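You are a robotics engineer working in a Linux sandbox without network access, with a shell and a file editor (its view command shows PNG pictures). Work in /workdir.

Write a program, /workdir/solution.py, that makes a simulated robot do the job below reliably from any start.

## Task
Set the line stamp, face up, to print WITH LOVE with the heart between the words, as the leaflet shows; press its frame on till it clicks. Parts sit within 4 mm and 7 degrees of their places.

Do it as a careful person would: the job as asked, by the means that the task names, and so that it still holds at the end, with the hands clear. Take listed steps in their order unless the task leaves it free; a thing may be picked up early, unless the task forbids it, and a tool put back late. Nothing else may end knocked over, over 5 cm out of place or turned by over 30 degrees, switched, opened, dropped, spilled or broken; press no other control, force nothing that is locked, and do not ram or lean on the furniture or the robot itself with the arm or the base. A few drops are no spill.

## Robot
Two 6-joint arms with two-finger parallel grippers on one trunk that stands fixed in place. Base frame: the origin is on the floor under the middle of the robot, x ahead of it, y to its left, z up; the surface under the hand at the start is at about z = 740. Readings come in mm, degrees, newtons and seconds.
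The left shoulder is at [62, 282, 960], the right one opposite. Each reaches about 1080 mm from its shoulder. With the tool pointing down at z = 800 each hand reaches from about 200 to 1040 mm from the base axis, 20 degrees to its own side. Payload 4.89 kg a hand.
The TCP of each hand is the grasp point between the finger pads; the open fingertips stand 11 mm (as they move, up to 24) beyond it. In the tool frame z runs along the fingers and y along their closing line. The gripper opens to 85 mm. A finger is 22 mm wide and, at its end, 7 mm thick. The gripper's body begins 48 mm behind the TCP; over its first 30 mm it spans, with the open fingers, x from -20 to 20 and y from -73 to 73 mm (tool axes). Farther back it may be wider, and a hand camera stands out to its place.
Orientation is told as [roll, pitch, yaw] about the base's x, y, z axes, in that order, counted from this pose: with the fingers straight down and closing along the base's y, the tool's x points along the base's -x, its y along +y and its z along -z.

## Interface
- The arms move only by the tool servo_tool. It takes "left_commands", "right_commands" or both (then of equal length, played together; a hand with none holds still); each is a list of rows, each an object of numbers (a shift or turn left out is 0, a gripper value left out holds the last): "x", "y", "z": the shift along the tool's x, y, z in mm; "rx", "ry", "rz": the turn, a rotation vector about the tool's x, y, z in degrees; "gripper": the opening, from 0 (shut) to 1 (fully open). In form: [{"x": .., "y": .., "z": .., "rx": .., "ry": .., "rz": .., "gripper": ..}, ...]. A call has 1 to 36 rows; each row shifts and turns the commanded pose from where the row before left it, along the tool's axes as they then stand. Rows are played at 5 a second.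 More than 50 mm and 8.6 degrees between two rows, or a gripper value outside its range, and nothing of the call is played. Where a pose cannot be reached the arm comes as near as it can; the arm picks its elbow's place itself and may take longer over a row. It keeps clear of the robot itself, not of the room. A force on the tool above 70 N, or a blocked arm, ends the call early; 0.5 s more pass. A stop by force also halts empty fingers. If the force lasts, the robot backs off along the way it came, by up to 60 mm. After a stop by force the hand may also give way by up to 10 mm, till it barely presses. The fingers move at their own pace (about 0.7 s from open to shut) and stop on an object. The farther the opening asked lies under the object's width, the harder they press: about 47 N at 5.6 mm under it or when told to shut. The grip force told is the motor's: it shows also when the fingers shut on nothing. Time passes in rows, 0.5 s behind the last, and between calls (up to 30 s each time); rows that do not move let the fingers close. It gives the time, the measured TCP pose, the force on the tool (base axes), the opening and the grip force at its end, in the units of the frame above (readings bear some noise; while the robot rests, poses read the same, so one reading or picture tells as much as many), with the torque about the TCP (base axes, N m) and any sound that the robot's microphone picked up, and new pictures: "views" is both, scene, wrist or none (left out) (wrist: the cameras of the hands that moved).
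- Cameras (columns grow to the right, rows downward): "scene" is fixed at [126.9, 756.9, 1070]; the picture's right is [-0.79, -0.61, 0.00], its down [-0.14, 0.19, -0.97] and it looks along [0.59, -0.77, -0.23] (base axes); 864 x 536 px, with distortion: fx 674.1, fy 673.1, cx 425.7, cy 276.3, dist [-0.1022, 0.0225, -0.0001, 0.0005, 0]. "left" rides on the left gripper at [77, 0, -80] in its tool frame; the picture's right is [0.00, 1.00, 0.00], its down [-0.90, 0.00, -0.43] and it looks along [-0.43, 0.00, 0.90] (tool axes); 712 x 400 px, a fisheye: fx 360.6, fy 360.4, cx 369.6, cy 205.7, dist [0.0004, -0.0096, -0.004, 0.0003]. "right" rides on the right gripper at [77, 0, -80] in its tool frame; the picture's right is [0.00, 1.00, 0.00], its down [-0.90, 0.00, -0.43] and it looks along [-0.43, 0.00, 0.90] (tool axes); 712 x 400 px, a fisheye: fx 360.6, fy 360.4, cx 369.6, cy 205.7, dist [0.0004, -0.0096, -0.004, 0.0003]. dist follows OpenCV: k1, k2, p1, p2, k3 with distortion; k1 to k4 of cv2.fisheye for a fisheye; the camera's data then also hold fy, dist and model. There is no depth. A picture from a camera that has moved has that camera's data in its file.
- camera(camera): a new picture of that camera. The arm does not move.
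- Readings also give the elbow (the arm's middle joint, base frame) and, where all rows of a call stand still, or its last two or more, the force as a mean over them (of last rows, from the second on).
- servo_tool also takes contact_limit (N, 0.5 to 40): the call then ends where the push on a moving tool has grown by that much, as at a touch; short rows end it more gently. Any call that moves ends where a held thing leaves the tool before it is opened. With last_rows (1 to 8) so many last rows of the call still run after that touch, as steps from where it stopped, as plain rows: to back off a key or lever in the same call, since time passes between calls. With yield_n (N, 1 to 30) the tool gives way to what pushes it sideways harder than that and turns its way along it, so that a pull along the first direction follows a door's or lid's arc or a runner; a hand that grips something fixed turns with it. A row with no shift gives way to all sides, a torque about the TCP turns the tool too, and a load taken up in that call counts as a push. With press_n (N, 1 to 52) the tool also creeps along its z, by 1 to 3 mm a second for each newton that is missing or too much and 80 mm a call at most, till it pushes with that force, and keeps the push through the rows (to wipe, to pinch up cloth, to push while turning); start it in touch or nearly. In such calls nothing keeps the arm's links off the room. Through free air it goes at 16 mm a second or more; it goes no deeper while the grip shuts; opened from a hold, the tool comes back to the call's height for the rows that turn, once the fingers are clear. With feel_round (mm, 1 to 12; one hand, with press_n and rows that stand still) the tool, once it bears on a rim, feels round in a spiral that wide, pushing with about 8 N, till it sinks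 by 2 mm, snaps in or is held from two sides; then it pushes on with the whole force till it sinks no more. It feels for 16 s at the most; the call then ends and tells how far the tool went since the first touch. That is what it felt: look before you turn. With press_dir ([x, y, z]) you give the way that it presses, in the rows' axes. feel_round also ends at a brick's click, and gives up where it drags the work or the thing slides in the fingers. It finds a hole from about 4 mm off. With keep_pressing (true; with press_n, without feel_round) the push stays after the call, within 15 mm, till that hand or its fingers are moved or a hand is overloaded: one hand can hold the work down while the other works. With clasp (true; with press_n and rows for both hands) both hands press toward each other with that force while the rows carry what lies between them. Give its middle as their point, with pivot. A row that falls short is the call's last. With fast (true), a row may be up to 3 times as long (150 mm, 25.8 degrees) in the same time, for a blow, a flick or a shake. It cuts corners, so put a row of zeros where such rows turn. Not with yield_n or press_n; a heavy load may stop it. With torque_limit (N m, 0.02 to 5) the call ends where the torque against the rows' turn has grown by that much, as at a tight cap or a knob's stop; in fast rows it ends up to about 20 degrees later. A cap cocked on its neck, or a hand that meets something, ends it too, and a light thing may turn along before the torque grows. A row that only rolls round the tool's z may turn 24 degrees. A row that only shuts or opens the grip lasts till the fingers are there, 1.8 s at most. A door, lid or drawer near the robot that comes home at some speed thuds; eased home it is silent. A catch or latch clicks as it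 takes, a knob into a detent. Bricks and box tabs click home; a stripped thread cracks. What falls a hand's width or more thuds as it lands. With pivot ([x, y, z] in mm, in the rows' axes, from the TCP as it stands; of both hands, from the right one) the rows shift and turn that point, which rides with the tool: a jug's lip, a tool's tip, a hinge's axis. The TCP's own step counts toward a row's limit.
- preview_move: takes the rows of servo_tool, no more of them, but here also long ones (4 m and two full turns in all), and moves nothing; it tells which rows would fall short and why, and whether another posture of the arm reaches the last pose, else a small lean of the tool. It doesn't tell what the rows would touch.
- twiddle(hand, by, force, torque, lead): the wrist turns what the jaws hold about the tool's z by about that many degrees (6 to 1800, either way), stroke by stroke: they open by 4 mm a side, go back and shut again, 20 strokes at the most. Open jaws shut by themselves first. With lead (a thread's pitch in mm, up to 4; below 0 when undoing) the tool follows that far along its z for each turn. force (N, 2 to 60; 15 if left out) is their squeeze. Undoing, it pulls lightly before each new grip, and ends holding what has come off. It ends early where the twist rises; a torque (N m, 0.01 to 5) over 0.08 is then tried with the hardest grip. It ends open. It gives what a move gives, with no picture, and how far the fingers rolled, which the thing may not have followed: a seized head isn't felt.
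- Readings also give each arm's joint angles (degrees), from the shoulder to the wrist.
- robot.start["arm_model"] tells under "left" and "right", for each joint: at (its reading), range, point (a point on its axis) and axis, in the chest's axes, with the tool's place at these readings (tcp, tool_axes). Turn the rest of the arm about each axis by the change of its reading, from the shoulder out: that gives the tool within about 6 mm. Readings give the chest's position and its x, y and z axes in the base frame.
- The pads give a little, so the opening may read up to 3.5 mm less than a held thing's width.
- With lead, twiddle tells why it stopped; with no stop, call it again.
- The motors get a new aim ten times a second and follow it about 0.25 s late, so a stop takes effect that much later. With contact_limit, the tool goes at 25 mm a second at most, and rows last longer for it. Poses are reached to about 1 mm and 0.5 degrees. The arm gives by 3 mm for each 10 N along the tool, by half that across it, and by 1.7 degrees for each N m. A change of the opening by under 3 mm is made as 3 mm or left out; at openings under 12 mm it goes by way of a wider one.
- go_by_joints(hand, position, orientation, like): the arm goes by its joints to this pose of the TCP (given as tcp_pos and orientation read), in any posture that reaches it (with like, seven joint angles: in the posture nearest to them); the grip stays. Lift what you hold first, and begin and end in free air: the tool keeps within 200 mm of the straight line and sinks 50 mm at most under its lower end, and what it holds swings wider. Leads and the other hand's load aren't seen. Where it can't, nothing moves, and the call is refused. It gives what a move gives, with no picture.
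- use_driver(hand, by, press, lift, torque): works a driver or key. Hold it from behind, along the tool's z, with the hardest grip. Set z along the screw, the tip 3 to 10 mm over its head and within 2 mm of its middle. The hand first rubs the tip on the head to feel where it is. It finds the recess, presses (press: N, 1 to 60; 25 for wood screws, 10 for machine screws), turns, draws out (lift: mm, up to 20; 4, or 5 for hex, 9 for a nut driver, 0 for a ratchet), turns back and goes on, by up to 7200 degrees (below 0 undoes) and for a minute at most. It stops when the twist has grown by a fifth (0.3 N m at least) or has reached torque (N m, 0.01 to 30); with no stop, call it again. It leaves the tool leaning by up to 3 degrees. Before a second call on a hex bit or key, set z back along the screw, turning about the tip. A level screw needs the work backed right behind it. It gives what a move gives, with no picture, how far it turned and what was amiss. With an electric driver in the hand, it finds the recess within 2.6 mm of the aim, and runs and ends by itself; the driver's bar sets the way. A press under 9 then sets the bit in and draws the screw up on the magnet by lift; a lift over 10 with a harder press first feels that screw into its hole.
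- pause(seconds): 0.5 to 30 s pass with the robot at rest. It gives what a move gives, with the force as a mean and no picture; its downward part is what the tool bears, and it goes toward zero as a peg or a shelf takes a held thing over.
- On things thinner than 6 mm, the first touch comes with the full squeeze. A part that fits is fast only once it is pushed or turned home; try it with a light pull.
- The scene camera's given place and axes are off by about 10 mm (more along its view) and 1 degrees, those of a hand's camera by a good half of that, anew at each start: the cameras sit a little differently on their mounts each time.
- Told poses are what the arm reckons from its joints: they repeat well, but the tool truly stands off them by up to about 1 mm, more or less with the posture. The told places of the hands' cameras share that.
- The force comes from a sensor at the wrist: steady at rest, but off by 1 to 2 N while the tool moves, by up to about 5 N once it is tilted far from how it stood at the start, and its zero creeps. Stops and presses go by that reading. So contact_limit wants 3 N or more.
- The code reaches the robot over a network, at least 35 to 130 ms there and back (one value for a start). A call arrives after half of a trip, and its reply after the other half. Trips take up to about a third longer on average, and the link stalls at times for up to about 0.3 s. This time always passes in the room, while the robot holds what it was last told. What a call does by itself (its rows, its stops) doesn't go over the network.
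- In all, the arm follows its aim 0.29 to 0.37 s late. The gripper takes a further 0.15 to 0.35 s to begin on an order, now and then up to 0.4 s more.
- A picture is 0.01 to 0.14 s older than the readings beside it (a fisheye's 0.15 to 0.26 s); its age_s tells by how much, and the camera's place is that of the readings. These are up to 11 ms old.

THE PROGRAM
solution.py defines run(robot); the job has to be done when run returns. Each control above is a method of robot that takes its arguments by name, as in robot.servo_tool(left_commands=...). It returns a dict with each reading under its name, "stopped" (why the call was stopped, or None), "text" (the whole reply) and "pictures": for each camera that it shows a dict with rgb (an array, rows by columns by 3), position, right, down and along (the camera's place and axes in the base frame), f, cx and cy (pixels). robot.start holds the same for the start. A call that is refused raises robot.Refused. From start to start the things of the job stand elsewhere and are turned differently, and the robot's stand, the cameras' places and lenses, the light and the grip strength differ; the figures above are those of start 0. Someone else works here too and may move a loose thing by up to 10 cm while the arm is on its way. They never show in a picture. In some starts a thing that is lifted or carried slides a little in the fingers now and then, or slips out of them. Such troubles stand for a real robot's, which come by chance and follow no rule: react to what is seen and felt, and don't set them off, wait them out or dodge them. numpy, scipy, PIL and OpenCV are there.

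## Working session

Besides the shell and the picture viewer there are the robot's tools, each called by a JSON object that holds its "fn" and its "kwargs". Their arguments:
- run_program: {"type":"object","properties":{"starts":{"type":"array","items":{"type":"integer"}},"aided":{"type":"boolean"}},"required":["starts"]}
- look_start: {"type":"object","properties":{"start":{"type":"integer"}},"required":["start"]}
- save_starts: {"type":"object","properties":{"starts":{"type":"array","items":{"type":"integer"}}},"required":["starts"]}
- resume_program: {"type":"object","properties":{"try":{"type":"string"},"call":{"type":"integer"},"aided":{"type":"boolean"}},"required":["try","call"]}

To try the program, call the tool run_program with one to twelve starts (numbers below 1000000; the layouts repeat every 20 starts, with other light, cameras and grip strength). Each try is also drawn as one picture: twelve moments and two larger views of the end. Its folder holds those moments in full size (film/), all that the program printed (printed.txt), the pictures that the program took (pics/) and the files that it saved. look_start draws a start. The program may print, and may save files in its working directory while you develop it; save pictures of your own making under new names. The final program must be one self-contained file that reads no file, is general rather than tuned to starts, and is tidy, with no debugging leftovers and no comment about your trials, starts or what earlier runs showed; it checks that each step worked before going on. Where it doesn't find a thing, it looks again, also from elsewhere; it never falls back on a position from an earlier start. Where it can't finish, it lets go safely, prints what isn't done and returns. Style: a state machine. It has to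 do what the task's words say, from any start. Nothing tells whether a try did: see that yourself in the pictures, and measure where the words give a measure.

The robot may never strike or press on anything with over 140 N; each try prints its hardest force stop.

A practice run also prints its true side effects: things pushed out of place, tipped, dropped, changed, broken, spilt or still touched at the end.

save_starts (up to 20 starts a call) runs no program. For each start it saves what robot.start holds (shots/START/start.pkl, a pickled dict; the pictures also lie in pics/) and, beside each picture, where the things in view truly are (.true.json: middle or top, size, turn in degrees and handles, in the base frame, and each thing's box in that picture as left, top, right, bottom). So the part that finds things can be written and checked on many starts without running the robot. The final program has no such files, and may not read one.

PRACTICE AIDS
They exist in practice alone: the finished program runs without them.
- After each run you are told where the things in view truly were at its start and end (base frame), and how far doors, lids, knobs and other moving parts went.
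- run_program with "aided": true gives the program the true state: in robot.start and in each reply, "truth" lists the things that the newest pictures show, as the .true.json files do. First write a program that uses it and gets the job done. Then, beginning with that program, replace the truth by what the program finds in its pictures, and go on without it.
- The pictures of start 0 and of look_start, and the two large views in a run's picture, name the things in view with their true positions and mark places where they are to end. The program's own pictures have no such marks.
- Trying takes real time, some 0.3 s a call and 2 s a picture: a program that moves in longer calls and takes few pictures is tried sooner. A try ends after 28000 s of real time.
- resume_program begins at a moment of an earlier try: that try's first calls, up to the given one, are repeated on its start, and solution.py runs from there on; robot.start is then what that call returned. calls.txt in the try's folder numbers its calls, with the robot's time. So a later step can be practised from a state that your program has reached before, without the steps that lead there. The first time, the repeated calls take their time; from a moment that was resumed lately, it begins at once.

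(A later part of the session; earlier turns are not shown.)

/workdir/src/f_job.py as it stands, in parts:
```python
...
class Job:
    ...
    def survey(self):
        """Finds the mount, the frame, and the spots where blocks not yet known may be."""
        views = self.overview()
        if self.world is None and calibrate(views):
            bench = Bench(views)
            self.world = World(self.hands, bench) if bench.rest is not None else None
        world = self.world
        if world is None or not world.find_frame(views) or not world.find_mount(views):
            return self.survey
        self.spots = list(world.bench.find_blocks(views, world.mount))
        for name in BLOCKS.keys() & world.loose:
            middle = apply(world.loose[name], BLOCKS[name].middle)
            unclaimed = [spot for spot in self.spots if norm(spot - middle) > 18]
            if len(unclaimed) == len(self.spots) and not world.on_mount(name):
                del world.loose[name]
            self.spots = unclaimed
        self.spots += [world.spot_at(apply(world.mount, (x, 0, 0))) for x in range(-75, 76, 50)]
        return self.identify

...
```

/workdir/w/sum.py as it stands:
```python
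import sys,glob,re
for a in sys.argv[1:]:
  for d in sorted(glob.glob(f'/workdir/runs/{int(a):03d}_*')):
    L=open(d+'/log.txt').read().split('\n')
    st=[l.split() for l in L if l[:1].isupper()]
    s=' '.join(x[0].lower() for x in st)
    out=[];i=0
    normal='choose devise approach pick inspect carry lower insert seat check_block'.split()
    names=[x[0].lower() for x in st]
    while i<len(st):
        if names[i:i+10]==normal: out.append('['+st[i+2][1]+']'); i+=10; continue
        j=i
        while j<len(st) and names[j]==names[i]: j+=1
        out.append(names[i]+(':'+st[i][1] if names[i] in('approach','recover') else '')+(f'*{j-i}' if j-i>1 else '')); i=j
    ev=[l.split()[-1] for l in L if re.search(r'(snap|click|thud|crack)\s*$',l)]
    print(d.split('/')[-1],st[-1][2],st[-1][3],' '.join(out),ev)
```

```bash
cd /workdir; python w/sum.py 22 | sed 's/choose devise //g; s/identify/id/g; s/puzzle/pz/g; s/approach/ap/g; s/pick inspect/pi/g'; for s in 4 6; do grep -E "DROP|read|stopped in" runs/022_start$s/log.txt | sed -n '10,$p' | grep -v "force on the tool changed" | awk '/DROP/{print;next}{print substr($0,1,60), "...", substr($0,length($0)-38)}' | head -70; done
```

```text
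022_start4 t=1466 cpu=258 survey id*10 pz ap:W pi recover:W id*2 pz*2 ap:W pi put_down id*2 pz ap:W pi carry lower insert lower withdraw inspect carry lower insert seat check_block ap:I pi recover:I id*2 pz*2 choose survey id*2 pz*2 ap:I pi put_down id*2 pz*2 ap:I pi put_down id*2 pz [I] ap:T pi recover:T id*2 pz*2 ap:T pi put_down id*2 pz [T] ap:H pi recover:H id*2 pz*2 ap:H pi put_down id*2 pz [H] ap:heart pi recover:heart id*2 pz*2 ap:heart pi put_down id*2 pz [heart] ap:L pi recover:L id*2 pz*2 ap:L pi put_down id*2 pz [L] ap:O pi recover:O id*2 pz*2 ap:O pick id*2 pz*2 ap:O pi put_down id*2 pz*2 ap:O pi put_down id*2 pz [O] ap:V pi recover:V id*2 pz*2 choose survey id*2 pz*2 ap:V pi put_down id*2 pz [V] ap:E pi recover:E id*2 pz*2 ap:E pi put_down id*2 pz [E] choose check_row devise ap:frame pi recover:frame id pz choose survey id pz choose check_row devise ap:frame pi carry lower fit_frame press finish wind_up ['snap']
022_start6 t=1219 cpu=195 survey id*10 pz ap:W pi recover:W id*2 pz*2 ap:W pi put_down id*2 pz [W] ap:I pi recover:I id*2 pz [I] ap:T pi recover:T id*2 pz*2 ap:T pi put_down id*2 pz [T] ap:H pi recover:H id*2 pz*2 ap:H pi put_down id*2 pz [H] ap:heart pi recover:heart id*2 pz*2 ap:heart pi put_down id*2 pz [heart] ap:L pi recover:L id*2 pz*2 ap:L pi put_down id*2 pz [L] ap:O pi recover:O id*2 pz*2 choose survey id*3 pz*2 ap:O pi put_down id*2 pz [O] ap:V pi recover:V id*2 pz*2 ap:V pi put_down id*2 pz [V] ap:E pi recover:E id*2 pz*2 ap:E pi put_down id*2 pz [E] choose check_row devise ap:frame pi carry lower fit_frame press finish wind_up ['snap']
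   DROP W [70.38 -2.8   0.  ]
   read [('T', 0.32, 6), ('V', 0.29, 12), ('heart', 0.27, 10 ... 25, 5)] [747.1 141.6 767.9 108.8   6.2]
   read [('W', 0.6, 43), ('W', 0.59, 43), ('W', 0.42, 38), ( ... 31, 0)] [761.9 137.8 764.3  20.7  42.6]
   read [('W', 0.67, 42), ('W', 0.67, 42), ('W', 0.67, 42),  ... 1, 35)] [761.6 137.8 765.6  20.2  42.3]
   read [('W', 0.71, 0), ('heart', 0.42, 0), ('V', 0.42, 0), ... 34, 0)] [561.8 157.2 739.7  -0.1   0. ]
   DROP I [ 70.29 -10.29   0.  ]
   read [('L', 0.13, 0), ('V', 0.06, 5), ('heart', 0.02, 9), ... 01, 0)] [768.  139.8 776.9  32.3   0. ]
   read [('I', 0.15, 154), ('I', 0.15, 154), ('I', 0.13, 142 ... )] [ 805.1  165.1  761.7 -176.6  153.8]
   read [('I', 0.3, 0), ('I', 0.3, 0), ('L', 0.28, 0), ('L', ... 26, 0)] [769.6  46.6 739.7 155.1   0. ]
   read [('I', 0.79, 103), ('I', 0.79, 103), ('I', 0.72, 157 ... , 163)] [763.5  35.2 754.4 -27.5 103.5]
   read [('I', 0.7, 104), ('I', 0.7, 104), ('I', 0.7, 104),  ... , 158)] [763.8  35.5 754.4 -27.4 103.5]
   read [('L', 0.35, 13), ('I', 0.3, 3), ('I', 0.3, 3), ('he ... 7, 10)] [575.  152.3 738.  178.7  13.3]
   read [('I', 0.63, 103), ('I', 0.63, 103), ('I', 0.58, 159 ... , 164)] [573.3 142.7 754.4 179.3 103.5]
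   read [('I', 0.67, 104), ('I', 0.67, 104), ('I', 0.66, 104 ... , 167)] [573.4 143.6 754.4 179.1 103.5]
   read [('I', 0.79, 0), ('I', 0.79, 0), ('L', 0.52, 0), ('L ... 49, 0)] [573.5 154.  739.7 -30.    0. ]
   DROP T [32.39 -1.56  0.  ]
   read [('T', 0.51, 16), ('L', 0.4, 3), ('T', 0.3, 3), ('T' ... 12, 0)] [726.1 135.7 758.1  36.8  16.5]
   read [('T', 0.77, 30), ('T', 0.76, 30), ('T', 0.51, 16),  ... , 153)] [735.1 120.5 758.7  33.2  30.1]
   read [('T', 0.75, 29), ('T', 0.75, 29), ('T', 0.75, 29),  ... 3, 36)] [734.8 120.7 761.2  33.3  29.1]
   read [('T', 0.75, 0), ('T', 0.61, 0), ('V', 0.56, 1), ('L ... 43, 0)] [574.4 153.1 739.7  -0.5   0. ]
   DROP H [-65.23  -2.23   0.  ]
   read [('H', 0.48, 0), ('H', 0.47, 0), ('L', 0.41, 17), (' ... 37, 9)] [646.   78.3 754.7  46.7   0. ]
   read [('H', 0.66, 32), ('H', 0.66, 32), ('H', 0.61, 27),  ... )] [ 654.    69.2  761.3 -136.6   32.2]
   read [('H', 0.7, 28), ('H', 0.7, 28), ('H', 0.66, 29), (' ... 5, 36)] [652.9  70.2 760.6  43.7  27.8]
   read [('H', 0.72, 0), ('H', 0.72, 0), ('L', 0.53, 0), ('L ... 49, 0)] [576.2 158.  739.7  -0.7   0. ]
   DROP heart [-3.32 -0.84  0.  ]
   read [('heart', 0.55, 11), ('heart', 0.34, 0), ('O', 0.31 ... 29, 5)] [696.  111.5 757.6  42.4  10.5]
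   read [('heart', 0.63, 27), ('heart', 0.55, 11), ('heart', ... 6, 17)] [702.3  99.7 759.7  41.5  26.8]
   read [('heart', 0.66, 26), ('heart', 0.66, 26), ('heart', ... 8, 11)] [702.5 100.1 760.   42.5  26.4]
   read [('heart', 0.75, 0), ('heart', 0.48, 0), ('V', 0.39, ... 36, 0)] [576.9 155.7 739.7  -0.7   0. ]
   DROP L [-20.77   1.93   0.  ]
   read [('L', 0.48, 9), ('E', 0.4, 19), ('V', 0.23, 0), ('V ... 23, 3)] [686.6  94.5 758.7   9.9   8.8]
   read [('L', 0.62, 27), ('L', 0.62, 27), ('L', 0.48, 9), ( ... 3, 79)] [685.  101.7 762.7  14.8  26.8]
   read [('L', 0.65, 28), ('L', 0.65, 28), ('L', 0.65, 28),  ... 53, 9)] [685.  102.2 760.4  14.8  28.5]
   read [('L', 0.77, 0), ('L', 0.52, 0), ('E', 0.43, 0), ('E ... 39, 0)] [574.1 153.9 739.7   0.2   0. ]
   DROP O [-23.51  -0.9    0.  ]
   read [('V', 0.21, 0), ('O', 0.19, 9), ('O', 0.19, 10), (' ... )] [ 686.1  103.6  776.9 -134.7    0. ]
   read [('O', 0.51, 98), ('O', 0.51, 98), ('O', 0.5, 99), ( ... 5, 99)] [681.5  98.1 771.  118.5  98.2]
   read [('O', 0.53, 97), ('O', 0.53, 97), ('O', 0.53, 97),  ... 3, 97)] [681.5  97.9 770.7 -59.1  97.1]
   read [('E', 0.21, 8), ('E', 0.21, 8), ('O', 0.17, 0), ('O ... 16, 0)] [675.8  85.2 754.8 132.5   8. ]
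   read [('O', 0.55, 86), ('O', 0.55, 87), ('O', 0.55, 94),  ... 5, 96)] [680.8  96.9 768.1 -28.4  86.5]
   read [('O', 0.57, 96), ('O', 0.57, 96), ('O', 0.57, 96),  ... 7, 96)] [681.6  98.  770.  -57.2  96.3]
   read [('V', 0.29, 5), ('V', 0.29, 5), ('E', 0.22, 12), (' ... 11, 0)] [575.  155.1 741.4 -87.2   4.9]
   read [('O', 0.79, 98), ('O', 0.78, 98), ('O', 0.74, 90),  ... 7, 98)] [587.4 153.4 749.5 -25.2  98. ]
   read [('O', 0.71, 90), ('O', 0.71, 90), ('O', 0.71, 90),  ... 7, 90)] [586.1 154.  749.5 148.   90. ]
   read [('O', 0.77, 0), ('O', 0.76, 0), ('O', 0.62, 8), ('O ... 42, 0)] [575.7 155.7 739.7  29.3   0. ]
   DROP V [-39.03   8.34   0.  ]
   read []  ...    read [] 
   read [('V', 0.23, 154), ('V', 0.22, 149), ('V', 0.21, 156 ... , 147)] [703.6 129.9 783.5 115.8 154. ]
   read [('V', 0.37, 11), ('V', 0.36, 4), ('E', 0.19, 0), (' ... 19, 0)] [620.1 205.6 734.6  70.3  10.5]
   read [('V', 0.78, 83), ('V', 0.76, 83), ('V', 0.76, 83),  ... 3, 90)] [614.7 199.5 745.5  42.4  82.5]
   read [('V', 0.73, 90), ('V', 0.73, 90), ('V', 0.73, 90),  ... 2, 90)] [613.6 199.1 748.5  87.   90. ]
   read [('V', 0.81, 0), ('V', 0.48, 0), ('E', 0.37, 0), ('E ... 25, 9)] [574.  155.5 739.7   0.2   0. ]
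   DROP E [-69.13  -2.8    0.  ]
   read [('E', 0.5, 13), ('E', 0.44, 13), ('E', 0.2, 11)] [6 ... 2, 11)] [647.9  83.6 758.   34.7  12.6]
   read [('E', 0.65, 27), ('E', 0.65, 27), ('E', 0.57, 27),  ... 6, 19)] [654.   69.3 761.6  31.   27.3]
   read [('E', 0.56, 28), ('E', 0.53, 23), ('E', 0.49, 32),  ... 2, 18)] [654.4  69.3 760.1  31.3  27.9]
   read [('E', 0.79, 0), ('E', 0.79, 0), ('E', 0.79, 0), ('E ... 67, 0)] [558.9 139.8 739.7  -0.5   0. ]
   mv l 3 [ 674.  -210.8  812.4] err [-0.03  0.22 -0.3  -0.1 ... e held thing left the tool; the comman 
   DROP W [-55.57  -4.82   0.  ]
   read [('W', 0.33, 14), ('T', 0.28, 9), ('heart', 0.24, 0) ... 21, 0)] [566.   15.1 760.3 -24.9  13.5]
   read [('W', 0.6, 36), ('W', 0.38, 14), ('W', 0.31, 25), ( ... , 160)] [556.   -0.8 762.2 -29.1  36.2]
   read [('W', 0.65, 34), ('W', 0.65, 34), ('W', 0.49, 23),  ... 37, 0)] [556.3  -0.4 761.1 -29.3  34.3]
   read [('W', 0.76, 0), ('heart', 0.5, 4), ('heart', 0.47,  ... 38, 0)] [553.8 171.6 739.7  -0.3   0. ]
   DROP I [71.08  0.31  0.  ]
   read [('I', 0.68, 0), ('I', 0.68, 0), ('T', 0.47, 11), (' ... 1, 10)] [681.4 -16.  776.9 154.8   0. ]
   DROP T [-13.16  10.99   0.  ]
   read [('T', 0.37, 12), ('T', 0.27, 0), ('T', 0.27, 20), ( ... 26, 0)] [595.3  -6.5 759.7 -12.8  12. ]
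   read [('T', 0.73, 39), ('T', 0.56, 44), ('T', 0.47, 21),  ... , 135)] [598.7   8.5 760.4 -11.9  39.4]
   read [('T', 0.71, 39), ('T', 0.7, 39), ('T', 0.47, 27), ( ... , 149)] [598.7   8.7 762.  -11.4  38.7]
   read [('T', 0.71, 0), ('T', 0.56, 0), ('V', 0.49, 0), ('E ... 45, 0)] [597.  109.1 739.7   0.2   0. ]
   DROP H [-1.68 -2.17  0.  ]
   read [('heart', 0.31, 0), ('heart', 0.31, 0), ('E', 0.3,  ... 26, 7)] [613.9   4.7 754.7 -94.8   0. ]
   read [('H', 0.73, 53), ('H', 0.73, 53), ('H', 0.73, 53),  ... , 155)] [611.9  -6.8 765.3  -5.5  52.8]
   read [('H', 0.68, 54), ('H', 0.68, 54), ('H', 0.68, 54),  ... 7, 54)] [612.   -7.  764.5  -5.6  54.1]
   read [('H', 0.73, 0), ('H', 0.73, 0), ('L', 0.54, 0), ('E ... 43, 0)] [597.7 110.2 739.7 179.5   0. ]
   DROP heart [-39.9    0.32   0.  ]
   read [('heart', 0.49, 16), ('heart', 0.3, 0), ('heart', 0 ... 27, 4)] [579.2   1.8 758.4 -12.6  16. ]
   read [('heart', 0.51, 24), ('heart', 0.51, 24), ('heart', ... 2, 26)] [579.8   5.1 759.6 -11.5  24.3]
   read [('heart', 0.44, 25), ('heart', 0.44, 16), ('heart', ... 2, 27)] [580.    5.5 759.2 -11.1  25.1]
   read [('heart', 0.74, 0), ('heart', 0.55, 10), ('heart',  ... 37, 0)] [598.2 111.3 739.7  -0.4   0. ]
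   DROP L [-36.97  -3.62   0.  ]
   read [('L', 0.45, 10), ('L', 0.4, 15), ('E', 0.29, 0), (' ... 22, 0)] [581.7  11.3 759.7  -0.2   9.7]
   read [('L', 0.75, 29), ('L', 0.74, 29), ('L', 0.45, 10),  ... , 122)] [580.1  -4.3 760.6  -6.2  28.6]
   read [('L', 0.58, 28), ('L', 0.58, 28), ('L', 0.58, 28),  ... 5, 18)] [580.3  -4.  759.6  -6.3  27.9]
   read [('L', 0.76, 0), ('E', 0.58, 1), ('L', 0.53, 0), ('E ... 39, 0)] [597.2 111.5 739.7  -0.9   0. ]
   DROP O [33.18 11.55  0.  ]
   read []  ...    read [] 
   read [('O', 0.15, 150), ('O', 0.14, 150), ('O', 0.1, 90), ... 7, 78)] [649.   35.8 761.1 -10.2 150.3]
   read [('E', 0.88, 0), ('E', 0.77, 0), ('O', 0.51, 0), ('O ... .5, 0)] [539.6 416.2 745.7 165.    0. ]
   read [('E', 0.34, 41), ('V', 0.33, 6), ('O', 0.2, 11), (' ... 19, 3)] [652.9  68.1 739.  -99.6  40.8]
   read [('O', 0.8, 90), ('O', 0.8, 90), ('O', 0.8, 90), ('O ... 8, 90)] [653.7  72.3 749.5 120.8  90. ]
   read [('O', 0.73, 90), ('O', 0.73, 90), ('O', 0.73, 90),  ... 2, 90)] [653.8  72.1 749.5 171.5  90. ]
   read [('O', 0.73, 0), ('O', 0.72, 0), ('O', 0.72, 0), ('O ... 55, 0)] [598.4 110.9 739.7 -31.5   0. ]
   DROP V [-57.79  -1.3    0.  ]
   read [('V', 0.41, 15), ('V', 0.27, 16), ('V', 0.22, 9), ( ... 19, 0)] [559.4  15.9 758.7 -18.   14.5]
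   read [('V', 0.72, 38), ('V', 0.43, 19), ('V', 0.42, 21),  ... 1, 15)] [552.1  -2.4 760.3 -23.2  38.1]
   read [('V', 0.69, 37), ('V', 0.63, 32), ('V', 0.54, 24),  ... 3, 34)] [552.2  -2.2 761.1 -22.8  36.6]
   read [('V', 0.78, 0), ('V', 0.47, 0), ('E', 0.39, 0), ('E ... 37, 0)] [597.6 108.9 739.7   0.1   0. ]
   DROP E [-69.43   7.71   0.  ]
   read [('E', 0.58, 29), ('E', 0.57, 29), ('E', 0.26, 13),  ... 12, 9)] [550.7  13.6 760.6  -9.5  28.5]
   read [('E', 0.66, 29), ('E', 0.66, 29), ('E', 0.58, 29),  ... 7, 18)] [550.7  13.7 761.1  -9.5  28.7]
   read [('E', 0.66, 30), ('E', 0.66, 30), ('E', 0.58, 31),  ... 4, 18)] [550.7  14.1 760.5  -8.7  30. ]
   read [('E', 0.75, 0), ('E', 0.75, 0), ('E', 0.74, 0), ('E ... 5, 14)] [597.6 108.4 739.7   0.3   0. ]
```

```bash
cd /workdir; n=$(grep -n "^CARRY W" runs/022_start4/log.txt | head -1 | cut -d: -f1); sed -n "$((n-6)),$((n+52))p" runs/022_start4/log.txt | cut -c1-200; echo; sed -n 250,266p runs/020_start12/log.txt | cut -c1-200
```

```text
   mv l 7 [560.7 156.9 775.5] err [ 0.11 -0.28  0.11  0.1   0.4   0.02] op 28.9 sq 0 F [-0.8  0.3 -0.9] 7.0  
   mv l 0 [560.7 156.9 775.7] err  op 18.7 sq 35 F [-0.5  0.1 -0.7]   
   mv l 5 [559.8 157.4 823.6] err [ 0.9   0.5   0.11  0.    0.   -0.  ] op 18.7 sq 34 F [-0.3  0.3 -1.2]   
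INSPECT W t=172 cpu=44
   view 26 left
   fit W 0.60/130 [561.6 157.2 787.8   0.    0.1] moved [ 0.   -0.1   0.31  0.    0.    0.  ]
CARRY W t=173 cpu=45
   mv l 10 [753.6 138.8 823.6] err [ 0.66 -0.22 -0.89  0.4  -0.21  0.06] op 18.7 sq 35 F [-0.5  0.3 -0.8]   
   view 27 left
   fit W 0.59/130 [755.2 139.4 788.1  31.7   0.4] moved [0.   0.02 0.14 0.   0.   0.  ]
   fit mount 0.63/337 [701.2 107.  740.   31.8   0. ] moved [ 0.03  0.54 -0.    0.    0.   -0.1 ]
LOWER W t=177 cpu=45
   mv l 2 [754.3 139.6 818.5] err [-0.47 -0.57  0.06  0.    0.   -0.  ] op 18.7 sq 34 F [-0.2  0.4 -0.8] 5.0  
   mv l 5 [753.4 140.1 806.1] err [ 0.04  0.32 -0.54  0.    0.   -0.  ] op 18.7 sq 35 F [ 0.1  0.  -0.4] 5.0  
   view 28 left
   fit W 0.59/130 [755.2 140.7 770.7  31.7   0.4] moved [ 0.   -0.05  0.03  0.    0.    0.  ]
   fit mount 0.66/301 [701.3 106.9 740.   31.8   0. ] moved [ 0.03 -0.16 -0.    0.    0.    0.01]
INSERT W t=181 cpu=45
   mv l 1 [753.4 140.  804. ] err [ 0.13  0.16  0.53  0.    0.   -0.  ] op 18.7 sq 34 F [-0.1  0.  -0.4] 5.0  
   mv l 1 [753.4 140.  804. ] err [ 0.06  0.17 -0.47  0.    0.   -0.  ] op 18.7 sq 34 F [-0.1 -0.3 -0.5] 5.0  
   mv l 1 [754.3 139.5 802.1] err [-0.44 -0.72  0.43  0.    0.   -0.  ] op 18.7 sq 34 F [-0.4 -0.2 -0.4] 5.0  
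   mv l 1 [752.9 139.5 801. ] err [ 1.    0.46  0.53  0.    0.   -0.  ] op 18.7 sq 35 F [-0.1  0.2 -0.7] 5.0  
   mv l 15 [753.3 139.6 797.1] err [ -0.36  -0.2  -10.57   0.     0.1   -0.  ] op 18.7 sq 34 F [ 0.   0.  -0.9] 4 stopped in row 8 (left hand): the force on the tool changed by as much 
   mv l 2 [753.2 139.4 805.1] err [ 0.19 -0.12  0.    0.    0.   -0.  ] op 18.7 sq 34 F [ 0.   0.2 -1.1]   
LOWER W t=188 cpu=45
   mv l 1 [753.9 140.3 805.1] err [-0.4   0.34  0.43  0.    0.    0.  ] op 18.7 sq 34 F [ 0.3  0.  -0.3] 5.0  
   view 29 left
   fit W 0.24/143 [755.9 140.2 771.1  31.7   0.4] moved [ 0.01 -0.75  1.51  0.    0.   -0.  ]
   fit W 0.51/142 [755.5 140.8 762.1  31.7   0.4] moved [-4.94  0.02 -7.32  0.   10.   -0.  ]
WITHDRAW W t=190 cpu=46
   mv l 7 [753.8 140.3 830.9] err [ 0.09  0.05 -0.91  0.    0.   -0.  ] op 18.7 sq 34 F [ 0.  -0.1 -1.2]   
INSPECT W t=194 cpu=46
   view 30 left
   fit W 0.53/142 [755.5 140.8 787.9  31.7   0.4] moved [ 0.   -0.06  0.02  0.    0.   -0.  ]
   fit W 0.54/142 [755.5 140.8 787.9  31.7   0.4] moved [-4.88 -0.06  0.16  0.   10.   -0.  ]
CARRY W t=194 cpu=47
   mv l 1 [753.3 139.5 830.1] err [ 0.65  0.18 -0.12 -0.1  -0.01  0.07] op 18.7 sq 34 F [-0.3  0.  -0.9]   
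   view 31 left
   fit W 0.54/142 [754.7 140.2 787.2  31.7   0.1] moved [ 0.   -0.01  0.06  0.   -0.   -0.  ]
   fit W 0.33/137 [758.6 143.  786.6  31.7  10. ] moved [-0.22  0.31 -1.21 -0.    0.    0.  ]
   fit mount 0.62/340 [701.2 107.1 740.   31.8   0. ] moved [ 0.02  0.23 -0.    0.    0.    0.01]
LOWER W t=198 cpu=48
   mv l 2 [754.9 139.7 825.6] err [-0.8  -0.67  0.31 -0.    0.    0.  ] op 18.7 sq 34 F [ 0.1 -0.2 -0.9] 5.0  
   mv l 5 [754.  140.2 813.1] err [-0.3   0.23 -0.19 -0.    0.    0.  ] op 18.7 sq 34 F [-0.2  0.1 -0.7] 5.0  
   view 32 left
   fit W 0.56/142 [755.4 141.  770.3  31.7   0.1] moved [-0.    0.02 -0.04  0.    0.   -0.  ]
   fit mount 0.63/309 [701.2 107.1 740.   31.7   0. ] moved [ 0.03  0.04 -0.    0.    0.   -0.03]
INSERT W t=202 cpu=48
   mv l 1 [753.5 139.5 811.6] err [ 0.66 -0.21  0.36 -0.    0.    0.  ] op 18.7 sq 34 F [ 0.  -0.3 -0.7] 5.0  
   mv l 1 [753.6 139.6 811.5] err [ 0.13 -0.01 -0.54 -0.    0.   -0.  ] op 18.7 sq 34 F [ 0.  -0.1 -0.8] 5.0  
   mv l 1 [754.4 140.3 809.7] err [-0.85  0.14  0.25  0.1   0.   -0.  ] op 18.7 sq 34 F [-0.2  0.2 -1. ] 5.0  
   mv l 1 [754.3 140.1 808.6] err [-0.14 -0.1   0.35 -0.1   0.    0.  ] op 18.7 sq 35 F [ 0.   0.  -0.9] 5.0  
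   mv l 15 [754.  140.1 797.3] err [ 0.28  0.16 -3.34 -0.    0.   -0.  ] op 18.7 sq 34 F [ 0.2  0.  -0.2] 4 stopped in row 15 (left hand): the force on the tool changed by as muc 
SEAT W t=210 cpu=48
   mv l 1 [754.2 140.1 798.2] err [-0.17 -0.11  0.3  -0.    0.   -0.  ] op 18.7 sq 34 F [ 0.2  0.1 -0.8] 5.0  
   mv l 4 [757.1 141.8 798. ] err [ 0.25 -0.18  0.5  -0.    0.   -0.  ] op 18.7 sq 34 F [-0.1  0.2 -1. ] 5.0  
   mv l 2 [756.8 141.8 797.1] err [ 0.26  0.16 -0.3  -0.    0.   -0.  ] op 18.7 sq 34 F [-0.1 -0.3 -1.3] 4  
   mv l 0 [756.8 141.8 797.1] err  op 28.9 sq 0 F [-0.4  0.  -1. ]   
   mv l 3 [757.  141.7 832.8] err [ 0.13 -0.13 -0.7   0.1   0.   -0.  ] op 28.9 sq 0 F [ 0.   0.3 -1.1]   

   mv l 5 [686.2  45.9 823.5] err [ 0.3   0.05 -0.2   0.    0.   -0.  ] op 18.8 sq 34 F [-0.1  0.1  0.6]   
INSPECT heart t=271 cpu=34
   view 39 left
   fit heart 0.70/89 [688.1  46.1 788.4   8.9   0. ] moved [ 0.01 -0.13  0.68  0.    0.    0.  ]
CARRY heart t=272 cpu=34
   mv l 5 [739.3 -31.7 822. ] err [ 0.28  0.13 -0.1  -0.1  -0.2  -0.21] op 18.8 sq 35 F [-0.3 -0.3  1.4]   
   view 40 left
   fit heart 0.44/89 [741.5 -31.5 787.2   1.3   0.2] moved [-0.    0.01 -0.03 -0.    0.    0.  ]
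   fit heart 0.29/92 [738.  -31.2 785.4   1.3   9.8] moved [-7.25  0.36 -1.2  -0.   20.    0.  ]
   fit mount 0.69/320 [745.7 -31.6 740.    1.2   0. ] moved [-0.05  0.24 -0.    0.   -0.    0.12]
LOWER heart t=275 cpu=35
   mv l 2 [739.8 -32.2 818. ] err [-0.38 -0.53 -0.08 -0.    0.   -0.  ] op 18.8 sq 34 F [0.4 0.3 1. ] 5.0  
   mv l 5 [739.4 -31.3 804.8] err [-0.    0.37  0.13 -0.    0.    0.  ] op 18.8 sq 34 F [-0.5 -0.4  1.7] 5.0  
   view 41 left
   fit heart 0.15/102 [741.6 -32.  770.2   1.3   0.2] moved [ 0.   -0.62  0.25  0.    0.    0.  ]
   fit heart 0.45/92 [741.6 -31.5 766.7   1.3   0.2] moved [-4.09 -0.06 -3.29 -0.   10.    0.  ]
WITHDRAW heart t=279 cpu=35
```

```bash
cd /workdir && sh w/build.sh && wc -l src/*.py solution.py && ls runs | tail -20 && cat w/build.sh && cat w/devlog.py
```

```text
   267 src/a_base.py
   284 src/b_view.py
   272 src/c_find.py
   132 src/d_hand.py
   344 src/e_plan.py
   487 src/f_job.py
  1843 solution.py
  3629 total
015_start2
016_start2
017_start2
018_start0
018_start1
018_start3
019_start4
019_start5
019_start6
019_start7
020_start10
020_start11
020_start12
020_start13
020_start8
020_start9
021_start4
021_start6
022_start4
022_start6
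cd /workdir; cat src/[a-y]_*.py w/devlog.py "$@" > solution.py; python -c "import ast;ast.parse(open('/workdir/solution.py').read())"


# ---- dev only: keeps every view, logs states, fits and moves
import pickle as _pickle, time as _time
np.set_printoptions(precision=2, suppress=True, linewidth=200)
_LOG = {"n": 0, "f": open("log.txt", "w"), "truth": {}, "t": 0}
def _log(*a): print(*a, file=_LOG["f"], flush=True)
def _p(P): return np.r_[P[:3, 3], heading(P[:3, 0]), slope(P[:3, 2])].round(1)
_view_init = View.__init__
def _logged_view(self, picture, hand):
    _view_init(self, picture, hand)
    self.number = _LOG["n"] = _LOG["n"] + 1
    job = _LOG["job"]; w = job.world
    _pickle.dump(dict(picture={k: (cv2.imencode('.png', v)[1] if k == 'rgb' else v) for k, v in picture.items()}, name=hand.name, pose=hand.pose, opening=hand.opening,
                      camera=hand.camera, mat=hand.mat_colour, part=job.name, grasp=job.grasp and tuple(job.grasp), truth=dict(_LOG["truth"]), state=_LOG.get("state"),
                      world=w and dict(mount=w.mount, loose=dict(w.loose), row=dict(w.row), bench=w.bench.__dict__)), open(f"v{self.number:03d}.pkl", "wb"))
    _log("   view", self.number, hand.name)
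View.__init__ = _logged_view
_follow = Hand.follow
def _logged_follow(self, poses, opening=None, still=0, **limits):
    r = _follow(self, poses, opening, still, **limits)
    _LOG["t"] = r["t"]
    for t in r.get("truth") or []: _LOG["truth"][t["name"]] = t
    snd = r.get("heard")
    if poses or opening is not None or snd or limits:
        err = (lambda e: np.r_[e[:3, 3], rotation_vector(e)].round(2))(inverse(poses[-1]) @ self.pose) if poses else ""
        _log("   mv", self.name[0], len(poses), self.pose[:3, 3].round(1), "err", err, "op %.1f sq %.0f" % (self.opening, self.squeeze), "F", np.array(r[self.name + "_wrist_force"]), limits.get("contact_limit", ""), (r["stopped"] or "")[:70], snd or "")
    return r
Hand.follow = _logged_follow
def _wrap_fit(name):
    inner = globals()[name]
    def wrapped(*a, **k):
        _LOG["depth"] = _LOG.get("depth", 0) + 1
        r = inner(*a, **k); _LOG["depth"] -= 1
        if _LOG["depth"] == 0:
            if name == "read_block": _log("   read", [(g.name, round(float(g.score), 2), round(float(slope(g.pose[:3, 2])))) for g in r[:5]], _p(r[0].pose) if r else "")
            else:
                shape = a[2] if name == "fit_block" else next((k for k, v in {**SHAPES, "mount": MOUNT, "stamp": SET_MOUNT}.items() if v is a[1]), "?")
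                start = a[3] if name == "fit_block" else a[2][0] if name == "best_fit" else a[2]
                e = inverse(start) @ r.pose
                _log("   fit", shape, "%.2f/%d" % (r.score, r.seen), _p(r.pose), "moved", np.r_[e[:3, 3], rotation_vector(e)].round(2))
        return r
    globals()[name] = wrapped
for _n in ("fit", "best_fit", "fit_block", "read_block"): _wrap_fit(_n)
def _wrap_state(name):
    inner = getattr(Job, name)
    def wrapped(self):
        _LOG["job"] = self; _LOG["state"] = name
        _log(name.upper(), self.name, "t=%.0f cpu=%.0f" % (_LOG["t"], _time.process_time()))
        return inner(self)
    setattr(Job, name, wrapped)
for _n, _f in list(vars(Job).items()):
    if callable(_f) and _f.__code__.co_argcount == 1 and _n not in ("run", "load", "held_pose", "holds", "park", "let_go", "missing", "due", "aim", "height", "overview"): _wrap_state(_n)
_run = Job.run
def _logged_run(self):
    _LOG["job"] = self; _run(self)
Job.run = _logged_run
```

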